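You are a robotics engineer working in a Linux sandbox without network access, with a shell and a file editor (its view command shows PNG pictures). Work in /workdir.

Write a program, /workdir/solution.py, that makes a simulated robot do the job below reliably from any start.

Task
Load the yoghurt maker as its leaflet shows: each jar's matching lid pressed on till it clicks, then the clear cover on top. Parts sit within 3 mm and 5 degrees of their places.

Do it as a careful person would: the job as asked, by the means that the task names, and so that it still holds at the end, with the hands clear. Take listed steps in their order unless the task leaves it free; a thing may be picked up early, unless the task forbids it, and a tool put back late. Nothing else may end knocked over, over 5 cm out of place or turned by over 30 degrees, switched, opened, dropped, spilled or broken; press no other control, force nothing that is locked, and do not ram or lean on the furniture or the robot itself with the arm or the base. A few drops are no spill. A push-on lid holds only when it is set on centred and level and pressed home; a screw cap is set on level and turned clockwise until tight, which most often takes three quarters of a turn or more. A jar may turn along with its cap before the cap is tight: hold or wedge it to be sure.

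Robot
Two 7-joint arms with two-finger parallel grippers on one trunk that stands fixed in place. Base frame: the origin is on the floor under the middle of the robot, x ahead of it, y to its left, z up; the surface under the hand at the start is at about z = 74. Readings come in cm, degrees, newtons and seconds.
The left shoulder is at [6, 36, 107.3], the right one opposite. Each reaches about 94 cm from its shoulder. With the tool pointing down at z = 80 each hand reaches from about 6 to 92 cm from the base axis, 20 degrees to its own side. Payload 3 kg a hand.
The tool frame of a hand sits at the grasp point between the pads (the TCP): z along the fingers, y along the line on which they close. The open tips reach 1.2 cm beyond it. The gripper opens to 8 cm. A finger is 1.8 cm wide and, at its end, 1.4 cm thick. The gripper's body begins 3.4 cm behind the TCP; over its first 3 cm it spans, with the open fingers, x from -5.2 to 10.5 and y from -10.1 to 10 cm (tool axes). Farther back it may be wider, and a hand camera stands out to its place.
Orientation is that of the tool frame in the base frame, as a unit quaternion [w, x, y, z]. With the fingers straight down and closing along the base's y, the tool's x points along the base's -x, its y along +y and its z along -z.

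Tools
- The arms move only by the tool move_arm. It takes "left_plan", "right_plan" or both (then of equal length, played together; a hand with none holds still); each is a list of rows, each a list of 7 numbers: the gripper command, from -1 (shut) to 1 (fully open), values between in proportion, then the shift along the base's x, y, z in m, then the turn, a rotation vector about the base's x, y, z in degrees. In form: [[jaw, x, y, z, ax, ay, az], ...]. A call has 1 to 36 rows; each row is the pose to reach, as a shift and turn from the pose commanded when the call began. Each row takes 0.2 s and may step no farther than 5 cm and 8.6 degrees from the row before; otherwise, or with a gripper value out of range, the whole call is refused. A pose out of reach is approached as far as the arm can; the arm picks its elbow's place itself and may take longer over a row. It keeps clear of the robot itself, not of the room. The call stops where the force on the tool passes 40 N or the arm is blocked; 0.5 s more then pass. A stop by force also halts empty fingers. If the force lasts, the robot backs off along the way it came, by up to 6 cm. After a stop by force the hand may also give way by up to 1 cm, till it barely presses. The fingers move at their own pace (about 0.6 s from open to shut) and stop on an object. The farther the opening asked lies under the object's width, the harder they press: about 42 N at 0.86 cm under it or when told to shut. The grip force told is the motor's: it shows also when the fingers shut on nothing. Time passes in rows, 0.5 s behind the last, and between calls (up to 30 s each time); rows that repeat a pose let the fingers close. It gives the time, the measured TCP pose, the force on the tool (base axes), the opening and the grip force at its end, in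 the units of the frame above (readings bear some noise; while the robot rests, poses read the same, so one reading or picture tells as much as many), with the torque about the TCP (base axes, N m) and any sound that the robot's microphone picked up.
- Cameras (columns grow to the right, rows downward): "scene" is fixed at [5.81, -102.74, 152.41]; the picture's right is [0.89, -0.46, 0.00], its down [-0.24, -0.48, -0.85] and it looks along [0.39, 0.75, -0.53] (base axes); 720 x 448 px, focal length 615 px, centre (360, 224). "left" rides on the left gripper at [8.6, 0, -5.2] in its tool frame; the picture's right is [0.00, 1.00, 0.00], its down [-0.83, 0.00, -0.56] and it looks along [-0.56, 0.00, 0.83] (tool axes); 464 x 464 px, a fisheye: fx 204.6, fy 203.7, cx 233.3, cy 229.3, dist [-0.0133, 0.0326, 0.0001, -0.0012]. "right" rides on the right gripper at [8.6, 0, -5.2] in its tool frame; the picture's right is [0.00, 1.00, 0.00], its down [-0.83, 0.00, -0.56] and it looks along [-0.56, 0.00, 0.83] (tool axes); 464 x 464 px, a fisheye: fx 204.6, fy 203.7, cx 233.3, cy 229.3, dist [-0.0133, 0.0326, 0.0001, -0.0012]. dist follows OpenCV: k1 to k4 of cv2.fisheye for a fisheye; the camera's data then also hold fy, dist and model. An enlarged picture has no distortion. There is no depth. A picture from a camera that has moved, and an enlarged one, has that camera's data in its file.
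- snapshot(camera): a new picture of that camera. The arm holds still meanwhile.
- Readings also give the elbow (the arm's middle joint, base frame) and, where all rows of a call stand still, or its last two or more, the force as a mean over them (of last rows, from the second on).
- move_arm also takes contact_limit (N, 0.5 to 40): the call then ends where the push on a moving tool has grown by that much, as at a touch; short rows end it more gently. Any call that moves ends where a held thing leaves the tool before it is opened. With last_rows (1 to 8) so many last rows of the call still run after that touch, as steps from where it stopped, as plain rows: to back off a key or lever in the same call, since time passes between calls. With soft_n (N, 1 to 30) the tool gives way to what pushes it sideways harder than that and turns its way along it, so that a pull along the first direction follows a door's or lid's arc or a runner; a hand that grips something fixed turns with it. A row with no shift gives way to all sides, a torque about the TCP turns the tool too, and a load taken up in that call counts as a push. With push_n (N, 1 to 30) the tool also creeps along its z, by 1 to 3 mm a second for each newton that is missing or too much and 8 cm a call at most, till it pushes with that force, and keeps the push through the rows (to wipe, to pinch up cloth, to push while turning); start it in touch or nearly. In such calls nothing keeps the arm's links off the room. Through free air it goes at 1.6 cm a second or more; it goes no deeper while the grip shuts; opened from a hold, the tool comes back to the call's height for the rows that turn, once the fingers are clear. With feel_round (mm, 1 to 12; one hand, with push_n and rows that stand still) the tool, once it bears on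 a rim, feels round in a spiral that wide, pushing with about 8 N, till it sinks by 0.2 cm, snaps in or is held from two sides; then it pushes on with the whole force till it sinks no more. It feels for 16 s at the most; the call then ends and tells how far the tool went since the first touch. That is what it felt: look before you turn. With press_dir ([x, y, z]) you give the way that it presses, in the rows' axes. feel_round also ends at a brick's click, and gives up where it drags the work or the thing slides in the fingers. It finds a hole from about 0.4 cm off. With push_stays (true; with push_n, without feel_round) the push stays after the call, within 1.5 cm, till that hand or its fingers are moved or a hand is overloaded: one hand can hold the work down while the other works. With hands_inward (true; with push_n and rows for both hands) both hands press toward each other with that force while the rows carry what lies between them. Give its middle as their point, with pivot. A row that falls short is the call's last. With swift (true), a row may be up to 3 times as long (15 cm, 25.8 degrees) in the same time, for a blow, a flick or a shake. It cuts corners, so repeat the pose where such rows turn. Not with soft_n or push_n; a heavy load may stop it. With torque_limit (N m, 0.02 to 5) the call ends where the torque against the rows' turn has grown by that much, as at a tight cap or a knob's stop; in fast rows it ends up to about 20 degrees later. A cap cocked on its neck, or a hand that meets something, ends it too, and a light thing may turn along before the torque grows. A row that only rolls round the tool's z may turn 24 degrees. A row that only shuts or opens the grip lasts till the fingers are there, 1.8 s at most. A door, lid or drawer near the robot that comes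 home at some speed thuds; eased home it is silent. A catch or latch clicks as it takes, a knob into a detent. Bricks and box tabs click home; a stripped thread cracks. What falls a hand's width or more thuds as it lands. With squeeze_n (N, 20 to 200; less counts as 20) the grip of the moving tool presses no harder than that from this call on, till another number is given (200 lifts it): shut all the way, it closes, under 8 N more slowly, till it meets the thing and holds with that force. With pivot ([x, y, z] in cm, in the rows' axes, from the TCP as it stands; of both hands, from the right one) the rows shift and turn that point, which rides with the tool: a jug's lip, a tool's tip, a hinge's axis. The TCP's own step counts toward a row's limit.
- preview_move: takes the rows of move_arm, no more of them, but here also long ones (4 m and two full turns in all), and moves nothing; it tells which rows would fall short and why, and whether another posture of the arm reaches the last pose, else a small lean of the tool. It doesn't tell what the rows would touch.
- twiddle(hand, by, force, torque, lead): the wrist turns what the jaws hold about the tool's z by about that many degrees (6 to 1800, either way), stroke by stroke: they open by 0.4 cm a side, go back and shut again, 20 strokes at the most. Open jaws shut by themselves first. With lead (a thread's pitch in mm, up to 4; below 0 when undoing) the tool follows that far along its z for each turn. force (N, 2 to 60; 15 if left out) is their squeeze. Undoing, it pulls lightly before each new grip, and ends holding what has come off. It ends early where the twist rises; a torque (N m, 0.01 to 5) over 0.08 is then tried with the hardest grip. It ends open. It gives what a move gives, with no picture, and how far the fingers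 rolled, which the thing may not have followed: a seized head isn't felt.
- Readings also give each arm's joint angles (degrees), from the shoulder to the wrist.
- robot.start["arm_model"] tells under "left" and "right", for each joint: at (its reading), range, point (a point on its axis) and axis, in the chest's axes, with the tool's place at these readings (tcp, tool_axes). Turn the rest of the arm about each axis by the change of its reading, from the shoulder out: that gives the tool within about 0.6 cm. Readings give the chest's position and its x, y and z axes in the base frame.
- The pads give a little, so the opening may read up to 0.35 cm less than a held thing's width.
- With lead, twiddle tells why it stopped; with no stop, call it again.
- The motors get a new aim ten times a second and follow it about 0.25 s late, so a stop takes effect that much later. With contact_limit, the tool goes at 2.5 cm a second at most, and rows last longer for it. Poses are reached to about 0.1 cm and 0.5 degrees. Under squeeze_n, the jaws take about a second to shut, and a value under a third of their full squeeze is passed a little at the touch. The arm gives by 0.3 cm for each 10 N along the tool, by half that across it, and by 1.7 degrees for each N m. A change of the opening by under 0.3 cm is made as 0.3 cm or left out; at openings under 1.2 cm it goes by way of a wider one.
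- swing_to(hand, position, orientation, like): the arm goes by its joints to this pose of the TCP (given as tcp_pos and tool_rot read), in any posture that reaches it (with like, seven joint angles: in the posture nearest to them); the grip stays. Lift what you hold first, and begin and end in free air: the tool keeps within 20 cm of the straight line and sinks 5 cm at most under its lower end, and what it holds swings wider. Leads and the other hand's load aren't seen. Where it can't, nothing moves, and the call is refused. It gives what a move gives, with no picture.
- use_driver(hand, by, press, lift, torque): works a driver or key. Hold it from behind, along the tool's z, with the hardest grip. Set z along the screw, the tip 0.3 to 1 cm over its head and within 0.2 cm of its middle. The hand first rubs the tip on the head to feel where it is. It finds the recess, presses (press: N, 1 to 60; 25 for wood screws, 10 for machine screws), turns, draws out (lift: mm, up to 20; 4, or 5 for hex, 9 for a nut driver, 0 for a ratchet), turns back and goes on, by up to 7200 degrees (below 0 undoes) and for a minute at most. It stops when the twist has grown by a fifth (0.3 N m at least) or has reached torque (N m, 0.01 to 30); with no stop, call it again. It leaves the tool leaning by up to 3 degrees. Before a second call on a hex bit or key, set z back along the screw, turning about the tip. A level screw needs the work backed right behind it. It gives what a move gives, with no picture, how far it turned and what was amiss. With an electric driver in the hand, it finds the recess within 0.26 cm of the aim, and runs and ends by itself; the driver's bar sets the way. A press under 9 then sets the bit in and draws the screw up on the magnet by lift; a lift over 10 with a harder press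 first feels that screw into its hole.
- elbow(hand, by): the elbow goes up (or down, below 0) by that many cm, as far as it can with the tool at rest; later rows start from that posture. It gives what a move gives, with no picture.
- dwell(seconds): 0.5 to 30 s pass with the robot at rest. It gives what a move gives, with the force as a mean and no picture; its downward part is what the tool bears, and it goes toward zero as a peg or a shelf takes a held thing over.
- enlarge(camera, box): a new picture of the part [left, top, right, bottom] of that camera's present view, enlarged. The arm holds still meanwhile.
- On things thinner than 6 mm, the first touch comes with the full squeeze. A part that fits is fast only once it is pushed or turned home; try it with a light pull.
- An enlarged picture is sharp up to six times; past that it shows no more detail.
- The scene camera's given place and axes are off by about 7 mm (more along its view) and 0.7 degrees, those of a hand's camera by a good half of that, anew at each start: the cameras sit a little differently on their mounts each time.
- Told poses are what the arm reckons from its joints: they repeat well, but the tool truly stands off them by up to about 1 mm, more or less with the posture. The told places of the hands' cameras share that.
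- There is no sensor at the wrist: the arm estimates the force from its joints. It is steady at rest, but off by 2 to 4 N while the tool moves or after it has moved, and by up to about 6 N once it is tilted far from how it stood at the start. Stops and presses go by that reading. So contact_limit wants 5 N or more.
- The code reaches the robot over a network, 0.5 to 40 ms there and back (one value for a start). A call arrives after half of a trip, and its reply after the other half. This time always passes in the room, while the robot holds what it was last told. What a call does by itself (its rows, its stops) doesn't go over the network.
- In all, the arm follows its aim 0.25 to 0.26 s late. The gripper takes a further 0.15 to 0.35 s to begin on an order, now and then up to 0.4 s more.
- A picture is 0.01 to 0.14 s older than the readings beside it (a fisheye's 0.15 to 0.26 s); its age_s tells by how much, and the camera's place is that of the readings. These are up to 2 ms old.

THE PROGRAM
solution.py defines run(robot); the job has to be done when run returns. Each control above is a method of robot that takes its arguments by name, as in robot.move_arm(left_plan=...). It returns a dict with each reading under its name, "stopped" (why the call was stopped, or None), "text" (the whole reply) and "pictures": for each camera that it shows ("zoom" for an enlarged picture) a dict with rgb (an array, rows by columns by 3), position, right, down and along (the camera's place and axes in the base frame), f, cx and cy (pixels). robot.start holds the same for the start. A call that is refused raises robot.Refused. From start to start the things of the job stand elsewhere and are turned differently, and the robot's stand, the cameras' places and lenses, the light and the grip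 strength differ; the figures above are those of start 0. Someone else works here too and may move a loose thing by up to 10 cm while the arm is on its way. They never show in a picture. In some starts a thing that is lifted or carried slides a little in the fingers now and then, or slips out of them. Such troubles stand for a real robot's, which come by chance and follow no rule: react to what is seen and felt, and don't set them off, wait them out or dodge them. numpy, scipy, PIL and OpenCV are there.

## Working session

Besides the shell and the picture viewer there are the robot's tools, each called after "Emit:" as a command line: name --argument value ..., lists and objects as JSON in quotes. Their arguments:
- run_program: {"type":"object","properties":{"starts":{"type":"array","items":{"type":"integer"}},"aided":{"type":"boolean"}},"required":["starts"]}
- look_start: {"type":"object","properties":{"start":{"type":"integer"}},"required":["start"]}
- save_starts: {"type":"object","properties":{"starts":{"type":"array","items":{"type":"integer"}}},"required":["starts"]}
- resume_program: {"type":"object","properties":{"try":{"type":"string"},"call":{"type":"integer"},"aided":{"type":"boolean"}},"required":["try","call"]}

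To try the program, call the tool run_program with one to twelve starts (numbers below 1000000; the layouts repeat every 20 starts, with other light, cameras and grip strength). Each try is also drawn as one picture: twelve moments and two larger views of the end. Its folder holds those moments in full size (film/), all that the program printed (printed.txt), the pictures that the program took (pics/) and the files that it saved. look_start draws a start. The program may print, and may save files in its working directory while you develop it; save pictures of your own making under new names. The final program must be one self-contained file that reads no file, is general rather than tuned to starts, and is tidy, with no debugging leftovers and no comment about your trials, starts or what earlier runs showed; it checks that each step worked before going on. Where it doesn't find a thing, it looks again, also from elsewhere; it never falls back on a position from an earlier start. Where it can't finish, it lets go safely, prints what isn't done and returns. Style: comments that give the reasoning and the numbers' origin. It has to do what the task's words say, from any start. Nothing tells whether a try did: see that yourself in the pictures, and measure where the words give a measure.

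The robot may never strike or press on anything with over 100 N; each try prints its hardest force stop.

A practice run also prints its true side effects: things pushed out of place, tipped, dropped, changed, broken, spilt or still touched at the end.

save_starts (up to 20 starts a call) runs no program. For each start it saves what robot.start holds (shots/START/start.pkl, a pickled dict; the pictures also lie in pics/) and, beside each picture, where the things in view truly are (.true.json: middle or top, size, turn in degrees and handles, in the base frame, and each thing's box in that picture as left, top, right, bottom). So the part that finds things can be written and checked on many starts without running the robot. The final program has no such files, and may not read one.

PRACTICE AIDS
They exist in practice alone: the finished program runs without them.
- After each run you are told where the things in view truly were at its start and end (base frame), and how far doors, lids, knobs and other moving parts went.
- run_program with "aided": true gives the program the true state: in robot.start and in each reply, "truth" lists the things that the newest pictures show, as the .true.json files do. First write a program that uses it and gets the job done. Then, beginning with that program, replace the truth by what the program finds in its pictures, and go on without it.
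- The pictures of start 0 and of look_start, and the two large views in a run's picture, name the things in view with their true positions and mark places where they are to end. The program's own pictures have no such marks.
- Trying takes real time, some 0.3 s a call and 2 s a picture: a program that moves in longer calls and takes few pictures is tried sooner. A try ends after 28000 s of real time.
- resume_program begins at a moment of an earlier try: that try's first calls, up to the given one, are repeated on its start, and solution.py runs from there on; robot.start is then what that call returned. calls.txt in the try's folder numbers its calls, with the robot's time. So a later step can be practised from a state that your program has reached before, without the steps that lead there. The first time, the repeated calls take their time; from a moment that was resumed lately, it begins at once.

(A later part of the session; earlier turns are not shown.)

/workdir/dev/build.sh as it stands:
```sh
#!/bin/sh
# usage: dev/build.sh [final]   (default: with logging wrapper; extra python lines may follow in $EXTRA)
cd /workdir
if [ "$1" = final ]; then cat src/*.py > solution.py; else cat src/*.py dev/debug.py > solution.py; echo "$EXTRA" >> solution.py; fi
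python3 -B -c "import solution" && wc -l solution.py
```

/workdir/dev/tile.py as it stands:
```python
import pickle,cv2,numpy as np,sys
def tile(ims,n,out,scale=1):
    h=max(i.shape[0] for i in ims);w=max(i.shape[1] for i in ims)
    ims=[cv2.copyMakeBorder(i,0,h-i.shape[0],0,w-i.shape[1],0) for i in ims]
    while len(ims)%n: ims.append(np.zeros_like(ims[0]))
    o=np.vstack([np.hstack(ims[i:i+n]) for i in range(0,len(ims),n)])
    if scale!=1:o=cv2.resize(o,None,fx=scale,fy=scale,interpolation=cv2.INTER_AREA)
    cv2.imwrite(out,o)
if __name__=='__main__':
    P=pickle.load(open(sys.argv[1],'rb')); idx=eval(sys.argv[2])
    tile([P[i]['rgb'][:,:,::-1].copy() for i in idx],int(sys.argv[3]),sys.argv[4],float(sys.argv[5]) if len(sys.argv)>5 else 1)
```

```bash
cd /workdir && cat src/80_handle.py src/90_job.py
```

```text
# ---------------------------------------------------------------- handling one part

SEATING = 12.0      # enough to slide a part down a chamfer


def glance(arm, part, span=13):
    """A picture of the part from where the hand is; the cover fills a whole one."""
    return [arm.look() if part.kind == "cover" else arm.look(part.middle, span)]


def views_of(arm, part, yaw):
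    """Two pictures of the part, from 12 cm apart and 20 cm up; 25 cm to take in the cover."""
    height, views = max(TABLE_Z + BOARD + (25 if part.kind == "cover" else 20), part.middle[2] + 13), []
    for side in (-1, 1):
        arm.aim_camera(part.middle * [1, 1, 0] + about_z(yaw) @ [-8, 6 * side, height], yaw, 0)
        views += glance(arm, part, 18)
    return views


def look_closely(arm, part, yaw, board, others):
    """The part's pose, just before it is gripped."""
    views = views_of(arm, part, yaw)
    if not any(coloured(part.colour or "blue", part.middle[None], [view])[0] for view in views):
        raise Setback(f"the {part.name} isn't where it was")
    level = about_z(heading(part.rot[:, 0]))
    standing = fit_standing(replace(part, pos=on_ground(part.middle, board), rot=level), views, 0.25)
    free = refine(part, views, 0.2, 3)
    if part.kind != "cover" and (standing.score < SURE or part.lean > 5):
        near = part.middle + grid(*[[-1.1, 0, 1.1]] * 3)
        free = best_of([free, replace(hunt(part.kind, near, views, board, others), colour=part.colour)], -1)
    # A free fit always gains a little, but is less sure than one that stands on the known level.
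    seen = standing if standing.score > free.score - 0.08 else free
    if seen.score < SEEN:
        raise Setback(f"the {part.name} isn't where it was")
    return right_side_up(seen, views) if part.kind == "lid" else seen


class Hold:
    """A part in the fingers. `held` is its pose in the tool's frame."""

    def __init__(self, arm, part):
        self.arm, self.part, self.taken_at = arm, part, arm.tool
        held = arm.tool.inverse().carry(part)
        self.held = replace(held, pos=held.pos - held.middle * [0, 1, 0])       # the jaws centre it

    @property
    def now(self):
        return self.arm.tool.carry(self.held)

    def firm(self):
        return abs(self.arm.gap - WIDTH[self.part.kind] + 0.1) < 0.45           # the pads give a little

    def check(self):
        if not self.firm():
            raise Setback(f"the {self.part.name} isn't in the fingers")

    def measure(self):
        """See how the part sits in the fingers; it may have slid or swivelled between the pads."""
        self.check()
        guess, tool, seen = self.now, self.arm.tool, None
        views = glance(self.arm, guess, 10)
        for doubt in (0.1, 0.3, 0.8):       # a large slide is believed only if it fits clearly better
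            fit = refine(guess, views, [doubt, 0.12, doubt], [1.5, 15 * doubt, 1.5], tool.rot, rounds=14)
            if fit.score > (seen.score + 0.03 if seen else SEEN):
                seen = fit
            if fit.score > SURE and doubt > 0.1:
                break
        if seen is None:
            raise Setback(f"it doesn't show how the {self.part.name} sits in the fingers")
        self.held = tool.inverse().carry(seen)

    def tool_for(self, goal):
        """The tool's pose that brings the part to the goal, turning as little as it can."""
        axis, rot = self.now.axis, self.arm.rot
        if self.part.kind == "cover":
            rot = goal.rot @ self.held.rot.T
        elif angle_between(axis, goal.axis) > 1.5:      # less is within the fit's scatter
            rot = turn(unit(np.cross(axis, goal.axis)) * angle_between(axis, goal.axis)) @ rot
        return goal.pos - rot @ self.held.pos, rot

    def lower(self, goal, above):
        """Let the part down from `above` its goal until it touches."""
        pos, rot = self.tool_for(goal)
        self.arm.move(raised(pos, self.part.kind), rot)
        self.arm.sink(pos + above * UP, rot)
        if not self.arm.creep(-(above + 1.5) * UP, 0.15, SEATING)["stopped"]:
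            raise Setback(f"nothing bears the {self.part.name} where it should")
        self.check()

    def feel_in(self):
        """Search in a small spiral under a light push, for a part that has stopped on an edge."""
        self.arm.follow([(self.arm.pos, self.arm.rot)] * 2, push_n=9, feel_round=3, press_dir=[0, 0, -1])
        self.check()

    def is_down(self, goal, margin):
        """Whether the part is as low as its goal. If it seems not, it may only have slid down the pads."""
        if self.now.pos[2] > goal.pos[2] + margin:
            self.measure()
        return self.now.pos[2] <= goal.pos[2] + margin

    def put_back(self):
        pos = self.taken_at.pos
        with suppress(Setback):
            self.arm.move(raised(self.arm.pos, self.part.kind))
            self.arm.move(raised(pos, self.part.kind), self.taken_at.rot)
        if self.firm():
            self.arm.creep((pos[2] - self.arm.pos[2] - 1.5) * UP, 0.3, TOUCH)

    def release(self):
        self.arm.set_jaw(opening_for(self.now))
        self.arm.move(raised(self.arm.pos, self.part.kind))


def take(carry):
    """Come down round the part and grip it."""
    arm, part, (pos, rot) = carry.arm, carry.part, carry.pick
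    arm.jaw = opening_for(part)
    arm.move(raised(pos, part.kind), rot)
    above = {"jar": 5.0, "lid": 2.5, "cover": 3.0}[part.kind]       # the fingertips are still over the part
    arm.sink(pos + above * UP, rot)
    # Someone else works here too, so make sure of the part before the fingers pass beside it.
    seen = fit_standing(part, glance(arm, part), 0.15)
    if seen.score < SEEN or np.linalg.norm(seen.pos - part.pos) > 0.45:
        raise Setback(f"the {part.name} isn't where it was")
    arm.creep(pos - arm.pos, 0.35, TOUCH)
    if arm.pos[2] > pos[2] + 0.4:
        raise Setback(f"the hand met something on its way down to the {part.name}")
    arm.set_jaw(0)
    return Hold(arm, part)


def press(arm, lid):
    """Press the lid's middle with the shut fingertips. Returns whether it clicked."""
    pos, clicks = lid.at(LID_H * UP) - arm.rot @ fingertip(arm.rot), arm.clicks
    arm.set_jaw(0)
    for force in (28, 38):      # a click takes up to about 25 N
        arm.move(pos + 0.6 * UP)
        arm.creep(-3.0 * UP, 0.1, force)
        if arm.clicks > clicks:
            return True
    return False


# ---------------------------------------------------------------- the job

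# Camera stations of the left hand (the right one mirrors them): the place from the
# maker's foot, yaw and tilt. Together they show all of the board from three sides.
OVERVIEW = [((-24, 22, 30), 20, -12), ((-12, 32, 33), 0, -12), ((-1, 24, 29), -40, -5),
            ((-11, 11, 33), 0, -12), ((-19, 2, 30), 0, 20)]
ELSEWHERE = [((-30, 6, 26), 0, -15), ((-20, 36, 24), -30, -10), ((-4, 34, 24), -20, 5), ((2, 10, 26), 20, 10)]
# Widely different yaws part a camera's own errors from the maker's place.
ROUND_MAKER = [((-6, 13, 25), -70, -10), ((-6, 0, 30), 0, -12), ((-9, -10, 27), 60, 0)]
PATIENCE = 13       # so many steps in a row may pass without one more part in its place


class Job:
    def __init__(self, robot):
        self.robot = robot
        readings = dict(robot.start)
        self.arms = [Arm(robot, side, readings) for side in HANDS]
        self.maker = self.board = self.leaflet = None
        self.colours = None         # for each well, from the leaflet
        self.loose = []             # the parts that are not in their places
        self.placed = set()         # (kind, well); the cover counts as well 0's
        self.clicked = set()        # wells
        self.hold = None

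    # ---- what belongs where

    def goal(self, kind, well):
        if kind == "cover":
            return Thing(kind, self.maker.at(DECK * UP), self.maker.rot)
        return Thing(kind, well_floor(self.maker, well) + (kind == "lid") * LID_SEAT * UP, np.eye(3),
                     self.colours[well])

    def open_places(self):
        """In the leaflet's order: all jars, all lids, the cover."""
        return [place for place in [*product(("jar", "lid"), range(6)), ("cover", 0)] if place not in self.placed]

    def load(self):
        return [self.goal(*place) for place in self.placed]

    def things(self, *but):
        return [t for t in [self.board, self.maker, self.leaflet] + self.load() + self.loose if t not in but]

    def missing(self):
        wanted = Counter((kind, self.goal(kind, well).colour) for kind, well in self.open_places())
        return list((wanted - Counter((part.kind, part.colour) for part in self.loose)).elements())

    # ---- looking

    def use(self, arm):
        for other in self.arms:
            if other is not arm:
                other.park()

    def tour(self, stations, middle, span=None):
        views = []
        for arm in self.arms:
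            self.use(arm)
            arm.jaw = OPEN
            for (x, y, z), yaw, tilt in stations:
                arm.aim_camera(middle + [x, arm.sign * y, z], arm.sign * yaw, tilt)
                views.append(arm.look(middle + DECK * UP, span) if span else arm.look())
        return views

    def refit_maker(self, maker, views, **options):
        empty = [well for well in range(6) if ("jar", well) not in self.placed]
        parts = [t for t in self.load() + self.loose + ([self.hold.now] if self.hold else []) if t.kind != "cover"]
        return fit_maker(maker, views, empty, parts, **options)

    def get_bearings(self):
        """Find the maker, calibrate the hands' cameras on it, read the leaflet and find the parts."""
        first = [arm.first_view for arm in self.arms] + [View(self.robot.start["pictures"]["scene"], Calibration())]
        rough, views = find_maker(first), []
        ahead = np.array([self.arms[0].shoulder[0] + 55, 0, TABLE_Z])       # the middle of the arms' reach
        for stations in (OVERVIEW, ELSEWHERE):
            views += self.tour(stations, rough.pos if rough else ahead)
            rough = find_maker(views)
            if rough is None:
                continue
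            close = self.tour(ROUND_MAKER, rough.pos, 28)
            mounts = [arm.calibration.mount for arm in self.arms]
            maker = fit_maker(rough, views + close, mounts=mounts, reaches=FROM_AFAR)
            self.maker = face_label(maker, views + close) if maker.score > 0.4 else None
            if self.maker is None:
                continue
            learn_casts(self.maker, close)
            self.board, self.leaflet = find_board(self.maker, views), find_leaflet(self.maker, views)
            self.colours = self.board and self.leaflet and read_leaflet(self.leaflet, views)
            if self.colours:
                self.take_stock(views)
                return
        raise Setback("the yoghurt maker, its board or its leaflet isn't found")

    def in_place(self, place, views):
        """The jar or lid as it is seen in its place, or None."""
        goal = self.goal(*place)
        seen = fit_standing(replace(goal, kind="seated jar") if goal.kind == "jar" else goal, views, 0.2)
        return seen if seen.score > SEEN and np.linalg.norm(seen.pos - goal.pos) < 0.6 else None

    def is_placed(self, place, views):
        """Whether the place holds its part: one that was put there, or one that fell home."""
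        goal = self.goal(*place)
        top = goal.at((YOGHURT_H if goal.kind == "jar" else LID_H) * UP + grid([0, -1.4, 1.4], [0, -1.4, 1.4], [0]))
        if place not in self.placed:
            return self.in_place(place, views) and coloured(goal.colour, top, views)[0]
        if goal.kind == "jar":      # what lies on it may hide it; it is gone only if the maker shows instead
            return np.mean([shows("blue", view.tint(top)) & view.sees(top) for view in views]) < 0.25
        return place[1] in self.clicked or self.in_place(place, views)

    def take_stock(self, views):
        """Find all loose parts anew; for what is missing, look from elsewhere too."""
        self.loose = []
        for share in (CLEAR_SHARE, LEAST_SHARE):
            if share == LEAST_SHARE:
                views = views + self.tour(ELSEWHERE, self.maker.pos)
            if ("cover", "") in self.missing():
                self.loose += filter(None, [find_cover(self.maker, self.board, views)])
            wanted = [(kind, colour) for kind, colour in self.missing() if kind != "cover"]
            self.loose += find_parts(wanted, self.things(self.board), self.board, views, share)
            if not self.missing():
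                break

    def survey(self):
        """After a surprise nothing is taken for granted, not even the maker's place."""
        views, rough, self.loose = self.tour(OVERVIEW, self.maker.pos), self.maker, []
        for _ in range(2):
            close = self.tour(ROUND_MAKER[1:], rough.pos, 30)
            maker = self.refit_maker(rough, close, reaches=FROM_AFAR)
            if maker.score > 0.4:
                break
            rough = find_maker(views) or rough
            if rough.rot[:, 0] @ self.maker.rot[:, 0] < 0:
                rough = replace(rough, rot=about_z(180) @ rough.rot)
        else:
            raise Setback("the yoghurt maker isn't found")
        self.maker = maker
        self.placed = {place for place in product(("jar", "lid"), range(6)) if self.is_placed(place, close)}
        self.take_stock(views + close)

    # ---- moving parts

    def plan(self, part, place, arms):
        """The first carries toward the place, the best one first; `arms` are preferred."""
        others, goal = self.things(part), self.goal(*place)
        if any(distance(t, goal.middle) < JAR_R for t in self.loose if t is not part):
            return []
        carries = plan_carries(part, goal, [], self.arms, others)
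        if part.kind == "cover":    # it fits either way round
            carries += plan_carries(part, replace(goal, rot=about_z(180) @ goal.rot), [], self.arms, others)
        elif not carries or carries[0].cost > REGRIP_COST:
            carries = plan_carries(part, goal, free_stops(part, self.board, others), self.arms, others)
        return sorted(carries, key=lambda c: c.cost + 3 * (c.arm not in arms))

    def confirmed(self, carries):
        """The first of the carries that the robot itself says it can make."""
        for carry in carries:
            self.use(carry.arm)
            if carry.arm.can_pass(carry.waypoints()):
                return carry
        raise Setback("no part that is due can be gripped and brought to its place")

    def choose(self):
        """The next part and its place. What fell on the maker comes first. Then the far wells do,
        as a hand that leans out to them needs the room over the near ones. A part that would be
        carried over others waits for them to go, and so does one that is hard to grip."""
        places, options = self.open_places(), []
        for place, part in product(places, self.loose):
            goal = self.goal(*place)
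            if place[0] == places[0][0] and part.name == goal.name:
                track = np.linspace(part.middle, np.where(UP > 0, part.middle, goal.pos), 30)
                under = sum(distance(t, track).min() < JAR_R for t in self.loose if t is not part)
                carries = self.plan(part, place, self.arms)
                if carries:
                    options.append((carries[0].cost + 4 * under - 1.5 * goal.pos[0] - 60 * aloft(part), place, carries))
        if not options:
            raise Setback(f"no {places[0][0]} that is due was found where it can be gripped")
        _, place, carries = min(options, key=lambda option: option[0])
        return place, self.confirmed(carries)

    def aim(self, place, goal):
        """The goal as the carrying hand's own camera sees it, so that its errors cancel."""
        kind, well = place
        arm = self.hold.arm
        if kind == "lid":
            seen = self.in_place(("jar", well), [arm.look(goal.pos, 11)])
            shift = seen and seen.pos - well_floor(self.maker, well)
        else:
            views = [arm.look(goal.pos, 15) if kind == "jar" else arm.look()]
            seen = best_of([self.refit_maker(self.maker, views, reaches=NEARBY)], 0.25)
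            shift = seen and seen.at(self.maker.local(goal.pos)) - goal.pos
        if not seen or np.linalg.norm(shift) > 0.6:
            raise Setback(f"the place for the {goal.name} isn't where it was")
        self.maker = replace(self.maker, pos=self.maker.pos + shift)
        return replace(goal, pos=goal.pos + shift)

    def seat(self, place, goal):
        """Set the held part into its place. It meets an edge, if any, this high over it:"""
        edge = {"jar": DECK - WELL_FLOOR, "lid": JAR_H - LID_SEAT, "cover": MAKER_H - DECK}[goal.kind]
        hold = self.hold
        for attempt in range(3):
            hold.measure()
            goal = self.aim(place, goal)
            hold.lower(goal, edge + 0.9)
            if attempt and not hold.is_down(goal, 0.3 * edge):      # not at first, as it drags the maker
                hold.feel_in()
            if hold.is_down(goal, 0.3 * edge):
                return
            hold.arm.move(raised(hold.arm.pos, goal.kind))
        raise Setback(f"the {goal.name} doesn't go home")

    def let_go(self):
        hold, self.hold = self.hold, None
        hold.release()

    def bring(self):
        """Move one part: into its place, or to a stop on the way there."""
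        place, carry = self.choose()
        part = look_closely(carry.arm, carry.part, yaw_of(carry.pick[1]), self.board,
                            self.things(self.board, carry.part))
        self.loose[self.loose.index(carry.part)] = part
        carry = self.confirmed(self.plan(part, place, [carry.arm]))
        arm, goal, clicks = carry.arm, carry.goal, carry.arm.clicks
        self.hold = take(carry)
        self.hold.check()
        self.loose.remove(part)
        for pose in carry.waypoints()[2:4]:
            arm.move(*pose)
        if np.linalg.norm(goal.pos - self.goal(*place).pos) > 1:
            self.hold.measure()
            self.hold.lower(goal, 1.5)
            self.let_go()
            self.loose.append(goal)
            return
        try:
            self.seat(place, goal)
        finally:
            if goal.kind == "lid" and arm.clicks > clicks:      # an easy lid clicks as it is set on
                self.clicked.add(place[1])
        self.let_go()
        if goal.kind == "cover":
            self.check_cover(arm)
        elif self.in_place(place, glance(arm, goal)):
            self.placed.add(place)
        else:
            raise Setback(f"the {goal.name} isn't seen in its place")

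    def check_cover(self, arm):
        """Measure the cover against the maker. If one side rides on the rim, the knob stands
        0.35 cm too high; then the cover is loose again, to be set on anew."""
        views = views_of(arm, self.goal("cover", 0), yaw_of(arm.rot))
        self.maker = best_of([self.refit_maker(self.maker, views)], 0.25) or self.maker
        goal = self.goal("cover", 0)
        seen = refine(goal, views, 0.2, 2, rounds=14)
        if seen.score < SEEN:
            raise Setback("the cover isn't seen in its place")
        off = seen.middle - goal.middle
        if off[2] < 0.18 and np.linalg.norm(off) < 0.35 and seen.lean < 2:
            self.placed.add(("cover", 0))
        else:
            self.loose.append(seen)

    def press_home(self, well):
        """Press a lid till it clicks. One that won't is loose again, to be set on anew."""
        place, lid = ("lid", well), self.goal("lid", well)
        self.placed.remove(place)
        nearest = min(self.arms, key=lambda arm: np.linalg.norm(arm.pos - lid.pos))
        carry = self.confirmed(self.plan(lid, place, [nearest]))
        carry.arm.move(*carry.waypoints()[0])
        lid = self.in_place(place, glance(carry.arm, lid))
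        if not lid:
            raise Setback(f"the {carry.part.name} isn't seen in its place")
        if press(carry.arm, lid):
            self.placed.add(place)
            self.clicked.add(well)
        else:
            self.loose.append(lid)
        carry.arm.move(*carry.waypoints()[0])

    def make_safe(self):
        """Put back what is still held, and lift both hands clear."""
        if self.hold is not None:
            if self.hold.firm():
                self.hold.put_back()
            self.let_go()
        for arm in self.arms:
            if arm.pos[2] < CARRY_Z["cover"] - 0.5:
                arm.move(raised(arm.pos, "cover"))

    def work(self):
        surprised, most, patience = False, 0, PATIENCE
        while ("cover", 0) not in self.placed and patience:
            unclicked = [well for kind, well in self.placed if kind == "lid" and well not in self.clicked]
            try:
                if surprised or not self.colours:
                    self.make_safe()
                    self.survey() if self.colours else self.get_bearings()
                    surprised = False
                elif unclicked:
                    self.press_home(unclicked[0])
                else:
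                    self.bring()
            except (Setback, self.robot.Refused) as why:
                print(f"Looking again: {why}")
                surprised = True
                for arm in self.arms:       # so that the next attempt takes another grip
                    arm.mishaps.append(arm.tool)
            patience = PATIENCE if len(self.placed) > most else patience - 1
            most = max(most, len(self.placed))

    def report(self):
        if not self.colours:
            return "Nothing is done: the yoghurt maker, its board or its leaflet wasn't found."
        undone = [f"the {self.goal(*place).name} isn't in its place" for place in self.open_places()]
        undone += [f"a {self.colours[well]} lid hasn't clicked" for kind, well in self.placed
                   if kind == "lid" and well not in self.clicked]
        return "Not done: " + "; ".join(undone) if undone else "Done: six jars, six clicked lids and the cover."


def run(robot):
    job = Job(robot)
    job.work()
    with suppress(Setback, robot.Refused):
        job.make_safe()
        job.use(None)
    print(job.report())
```

```bash
cd /workdir && cat dev/debug.py dev/drops.py; cat dev/lib.py | head -80
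```

```text
# ======================= development logging (not part of the final program)
import pickle as _pk, time as _tm, traceback as _tb
np.set_printoptions(precision=2, suppress=True, linewidth=200)
_P=[]; _L=[]; _N=[0]; _S={}
def _f(x):
    if isinstance(x,Thing): return f"<{x.name} {x.pos} lean {x.lean:.1f} yaw {heading(x.rot[:,0]):.1f} s{x.score:.2f}>"
    if isinstance(x,Carry):
        e=lambda r:(Rotation.from_matrix(r@DOWN).as_euler('ZYX',degrees=True)*[1,-1,1]).round()
        return f"<carry {x.arm.side} {x.part.name} {x.pick[0]} {e(x.pick[1])} -> {x.put[0]} {e(x.put[1])} c{x.cost:.1f}>"
    if isinstance(x,Hold): return f"<hold {_f(x.held)} gap {x.arm.gap} F{x.arm.readings[x.arm.side+'_gripper_force']}>"
    if isinstance(x,(list,tuple)): return '['+', '.join(_f(y) for y in x if not isinstance(y,View))+']'
    if isinstance(x,float): return f'{x:.2f}'
    return str(x)
def _log(*a): _L.append(f"c{_N[0]} p{len(_P)} t{_S.get('t',0):.0f} "+' '.join(_f(x) for x in a))
def _spy(owner,name,extra=None):
    fn=owner[name] if isinstance(owner,dict) else getattr(owner,name)
    def w(*a,**k):
        r=fn(*a,**k); _log(name,r,*(extra(*a,**k) if extra else ())); return r
    owner.__setitem__(name,w) if isinstance(owner,dict) else setattr(owner,name,w)
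_g=globals()
for _n in ('look_closely','take','press','fit_maker','find_board','find_leaflet','read_leaflet','hunt','find_cover'):
    if _n in _g: _spy(_g,_n)
for _n in ('confirmed','aim'): _spy(Job,_n)
_spy(Job,'take_stock',lambda s,*a:[s.loose,'missing',s.missing()])
_spy(Hold,'measure',lambda s:[s.held,s.now,s.arm.gap])
_ut=Arm.untwist
def _unt(s):
    q,p=s.readings[s.side+'_joint angles'],s.pos; _ut(s)
    if abs(q[2])>15 and abs(q[1])>8: _log('  untwist',s.side,np.round(q),np.round(s.readings[s.side+'_joint angles']),s.pos-p)
Arm.untwist=_unt
for _n in('lower','feel_in'): _spy(Hold,_n,lambda s,*a,**k:[s.now,s.arm.pos,s.arm.gap])
_fs=fit_standing
def fit_standing(t,views,sh):
    r=_fs(t,views,sh)
    if len(views)<=2: _log('  standing',r)
    return r
_rf=refine
def refine(t,views,*a,**k):
    r=_rf(t,views,*a,**k)
    if t.kind=='cover' and len(views)<=2: _log('  refine',r,r.middle)
    return r
_look=Arm.look
def _lk(s,*a,**k):
    v=_look(s,*a,**k); p={k:x for k,x in v.pic.items() if k!='rgb'}
    p['jpg']=cv2.imencode('.jpg',v.pic['rgb'][...,::-1],[cv2.IMWRITE_JPEG_QUALITY,96,cv2.IMWRITE_JPEG_SAMPLING_FACTOR,cv2.IMWRITE_JPEG_SAMPLING_FACTOR_444])[1]
    _P.append(dict(pic=p,tool=v.tool,gap=v.gap,hand=s.side,tag=f'c{_N[0]}',tcp=s.pos)); return v
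Arm.look=_lk
_print=print
def print(*a): _log('PRINT',*a); _print(f'c{_N[0]}',*[str(x)[:150] for x in a])
class _Robot:
    def __init__(s,r): s._r=r; s.start=r.start; s.Refused=r.Refused
    def __getattr__(s,n):
        def call(**k):
            r=getattr(s._r,n)(**k); _N[0]+=1; _S['t']=r.get('time_s',_S.get('t',0)); _S['elbow']=max(_S.get('elbow',0),r.get('left_elbow',[0,0])[1])
            if r.get('stopped') or 'heard' in r['text'] or 'feel_round' in k or 'short' in r['text']:
                _log('  reply',n,(r.get('stopped') or '')[:90],[x[:200] for x in r['text'].split('\n') if any(w in x for w in('heard','felt','feel','short','first touch'))])
            for t in r.get('truth') or []:
                key=(t['name'],tuple(t.get('centre',())),t.get('tilt'))
                if key not in _S and any(w in t['name'] for w in('jar','cover','yoghurt maker')): _S[key]=1; _log('  TRUTH',t['name'],t.get('centre'),t.get('yaw'),t.get('tilt'))
            return r
        return call
_run=run; _ji=Job.__init__
def _jinit(s,r): _ji(s,r); _S['job']=s
Job.__init__=_jinit
def run(robot):
    try: _run(_Robot(robot))
    except Exception: _log(_tb.format_exc()); _print(_tb.format_exc()[-700:])
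    finally:
        j=_S['job']; _log('cpu',_tm.process_time(),'elbow',_S['elbow'])
        open('log.txt','w').write('\n'.join(_L)+'\n'); _pk.dump(_P[:280],open('pics.pkl','wb'))
        _pk.dump(({a.side:(a.calibration.mount,a.calibration.cast) for a in j.arms},[(t.kind,t.pos,t.rot) for t in(j.maker,j.board,j.leaflet) if t]),open('cal.pkl','wb'))
# ---- injected drops (development only)
_D=dict(rows=None,n=0,P=dict(jar=.3,lid=.3,cover=.5),MAX=5,lo=3,hi=24)
_tk=take
def take(c):
    h=_tk(c); r=_D.setdefault('rng',np.random.default_rng(int(c.arm.first_view.rgb.sum())%100000))
    _D['rows']=int(r.integers(_D['lo'],_D['hi'])) if r.random()<_D['P'][c.part.kind] and _D['n']<_D['MAX'] and not _D.get('last') else None
    _D['last']=False
    return h
_fl=Arm.follow
def _follow(s,poses,**o):
    if _D['rows'] is None or o or _S['job'].hold is None or s.jaw>0: 
        if o: _D['rows']=None
        return _fl(s,poses,**o)
    k=_D['rows']
    if k>=len(poses): _D['rows']-=len(poses); return _fl(s,poses)
    _D.update(rows=None,n=_D['n']+1,last=True); org=s.pos,s.rot; key=s.side+'_plan'
    a=s.rows(poses[:k],org)[key]; s.jaw=8.0; b=s.rows((poses+poses[-1:]*3)[k:k+3],org)[key]
    s.readings.update(s.robot.move_arm(**{key:a+b})); s.set_jaw(0); s.look()
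    raise Setback('DROP '+_S['job'].hold.part.name)
Arm.follow=_follow
_D.update(P=dict(jar=.25,lid=.4,cover=.6),MAX=4,lo=6,hi=15)
_gb=Job.get_bearings
def _gb2(s):
    _gb(s)
    if not _D.get('FLIP'): return
    r=np.random.default_rng(int(s.arms[0].first_view.rgb.sum())%100000)
    if r.random()>_D['FLIP']: return
    cs=[]
    for part in [t for t in s.loose if t.kind=='lid' and t.colour==COLOURS[int(s.maker.pos[0]*10)%3]]:
        spot=free_stops(part,s.board,s.things(part))[0].pos
        for yaw in range(0,360,45):
            rot=about_z(yaw)@turn([0,110,0]); cs+=plan_carries(part,replace(part,rot=rot,pos=spot+5.5*UP),[],s.arms,s.things(part))[:3]
    c=s.confirmed(sorted(cs,key=lambda c:c.cost)); h=_tk(c)
    for p in c.waypoints()[2:]: c.arm.move(*p)
    h.release(); raise Setback('DROP flip')
Job.get_bearings=_gb2
import glob,pickle,time,sys,json,os
sys.path.insert(0,'/workdir/dev')
for _f in sorted(glob.glob('/workdir/src/*.py')): exec(compile(open(_f).read(),_f,'exec'))
from tile import tile
np.set_printoptions(precision=2,suppress=True,linewidth=170)
def load(run):
    P=pickle.load(open(run+'/pics.pkl','rb')); m={k:Calibration() for k in('left','right','scene')}; V=[]
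    for p in P:
        if 'state' in p:
            st=p['state']; d={h:np.linalg.norm(p['position']-st[h+'_tcp_pos']) for h in HANDS}; h=min(d,key=d.get)
            if d[h]>15: v=View(p,m['scene']); h='scene'
            else:
                q=st[h+'_tool_rot']; v=View(p,m[h],Rotation.from_quat([*q[1:],q[0]]).as_matrix(),st[h+'_finger_gap']); v.tcp=np.array(st[h+'_tcp_pos'])
        else:
            h=p['hand']
            if 'jpg' in p['pic']: p['pic']['rgb']=cv2.imdecode(p['pic']['jpg'],1)[...,::-1]
            v=View(p['pic'],m[h],p['tool'],p['gap'])
        v.hand=h; v.tag=p['tag']; V.append(v)
    return V,m
def dots(im,uv,col,s=1,r=12):
    for u in uv.reshape(-1,2):
        if np.all(np.abs(u)<5000): cv2.circle(im,(int(round((u[0]*s+(s-1)/2)*16)),int(round((u[1]*s+(s-1)/2)*16))),r,col,-1,cv2.LINE_AA,4)
def bgr(v,s=1,g=1): return cv2.resize(np.clip(v.rgb[:,:,::-1]*g,0,255).astype(np.uint8),None,fx=s,fy=s)
def truth(s):
    T={}
    for f in glob.glob(f'/workdir/shots/{s%20}/pics/*.true.json'):
        for t in json.load(open(f))['things']:
            if 'centre' in t: T[(t['name'],tuple(t['centre']))]=t
    return list(T.values())
def overlay(v,things,s=1,g=1.3,col=(0,0,255)):
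    im=bgr(v,s,g)
    for t in things:
        if t.kind=='maker': dots(im,v.project(t.at(maker_outline(t.local(v.eye),range(6))[0])),col,s); continue
        p,_,w=outline(t.kind,t.pos[None].astype(np.float32),t.rot[None].astype(np.float32),v.eye,0.3 if not v.fisheye else .6)
        p=p[w>0]; dots(im,v.project(p[v.sees(p)]),col,s)
    return im
def load_cal(s):
    C=pickle.load(open('dev/cal2.pkl','rb'))
    run=f'runs/009_start{s}' if s<20 else 'runs/010_start27'
    V,m=load(run)
    for h in HANDS: m[h].mount[:],m[h].cast[:]=C[s][0][h]
    return V,[v for v in V if v.tag in('sv','wide')],[Thing(*t) for t in C[s][1]],truth(s)
def tname(T,j):
    d,t=min(((np.linalg.norm(np.array(t['centre'])-j.middle),t['name']) for t in T))
    return (t[0]+('L' if 'lid' in t else 'J')+f'{d:.1f}') if d<4 and 'jar' in t else '--'
def crop(v,p,cm=6,size=170,things=()):
    u=v.project(np.array(p,float)); k=size/2/(cm*v.pixels_per_cm(np.array(p)))
    im=cv2.warpAffine(bgr(v,1,1.2),np.array([[k,0,size/2-k*u[0]],[0,k,size/2-k*u[1]]]),(size,size),flags=cv2.INTER_CUBIC)
    for t in things:
        q,_,w=outline(t.kind,t.pos[None].astype(np.float32),t.rot[None].astype(np.float32),v.eye,.5); q=q[w>0]; dots(im,(v.project(q[v.sees(q)])-u)*k+size/2,(0,0,255),1,10)
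    return im
def load_run(run):
    run=sorted(glob.glob(f'/workdir/runs/*{run}'))[-1]; V,m=load(run); c,th=pickle.load(open(run+'/cal.pkl','rb'))
    for h in HANDS: m[h].mount[:],m[h].cast[:]=c[h]
    for v,p in zip(V,pickle.load(open(run+'/pics.pkl','rb'))): v.T=Thing('tool',p['tcp'],p['tool'])
    return V,m,[Thing(*t) for t in th]
```

```bash
cd /workdir && EXTRA="" dev/build.sh
```

```text
1655 solution.py
```

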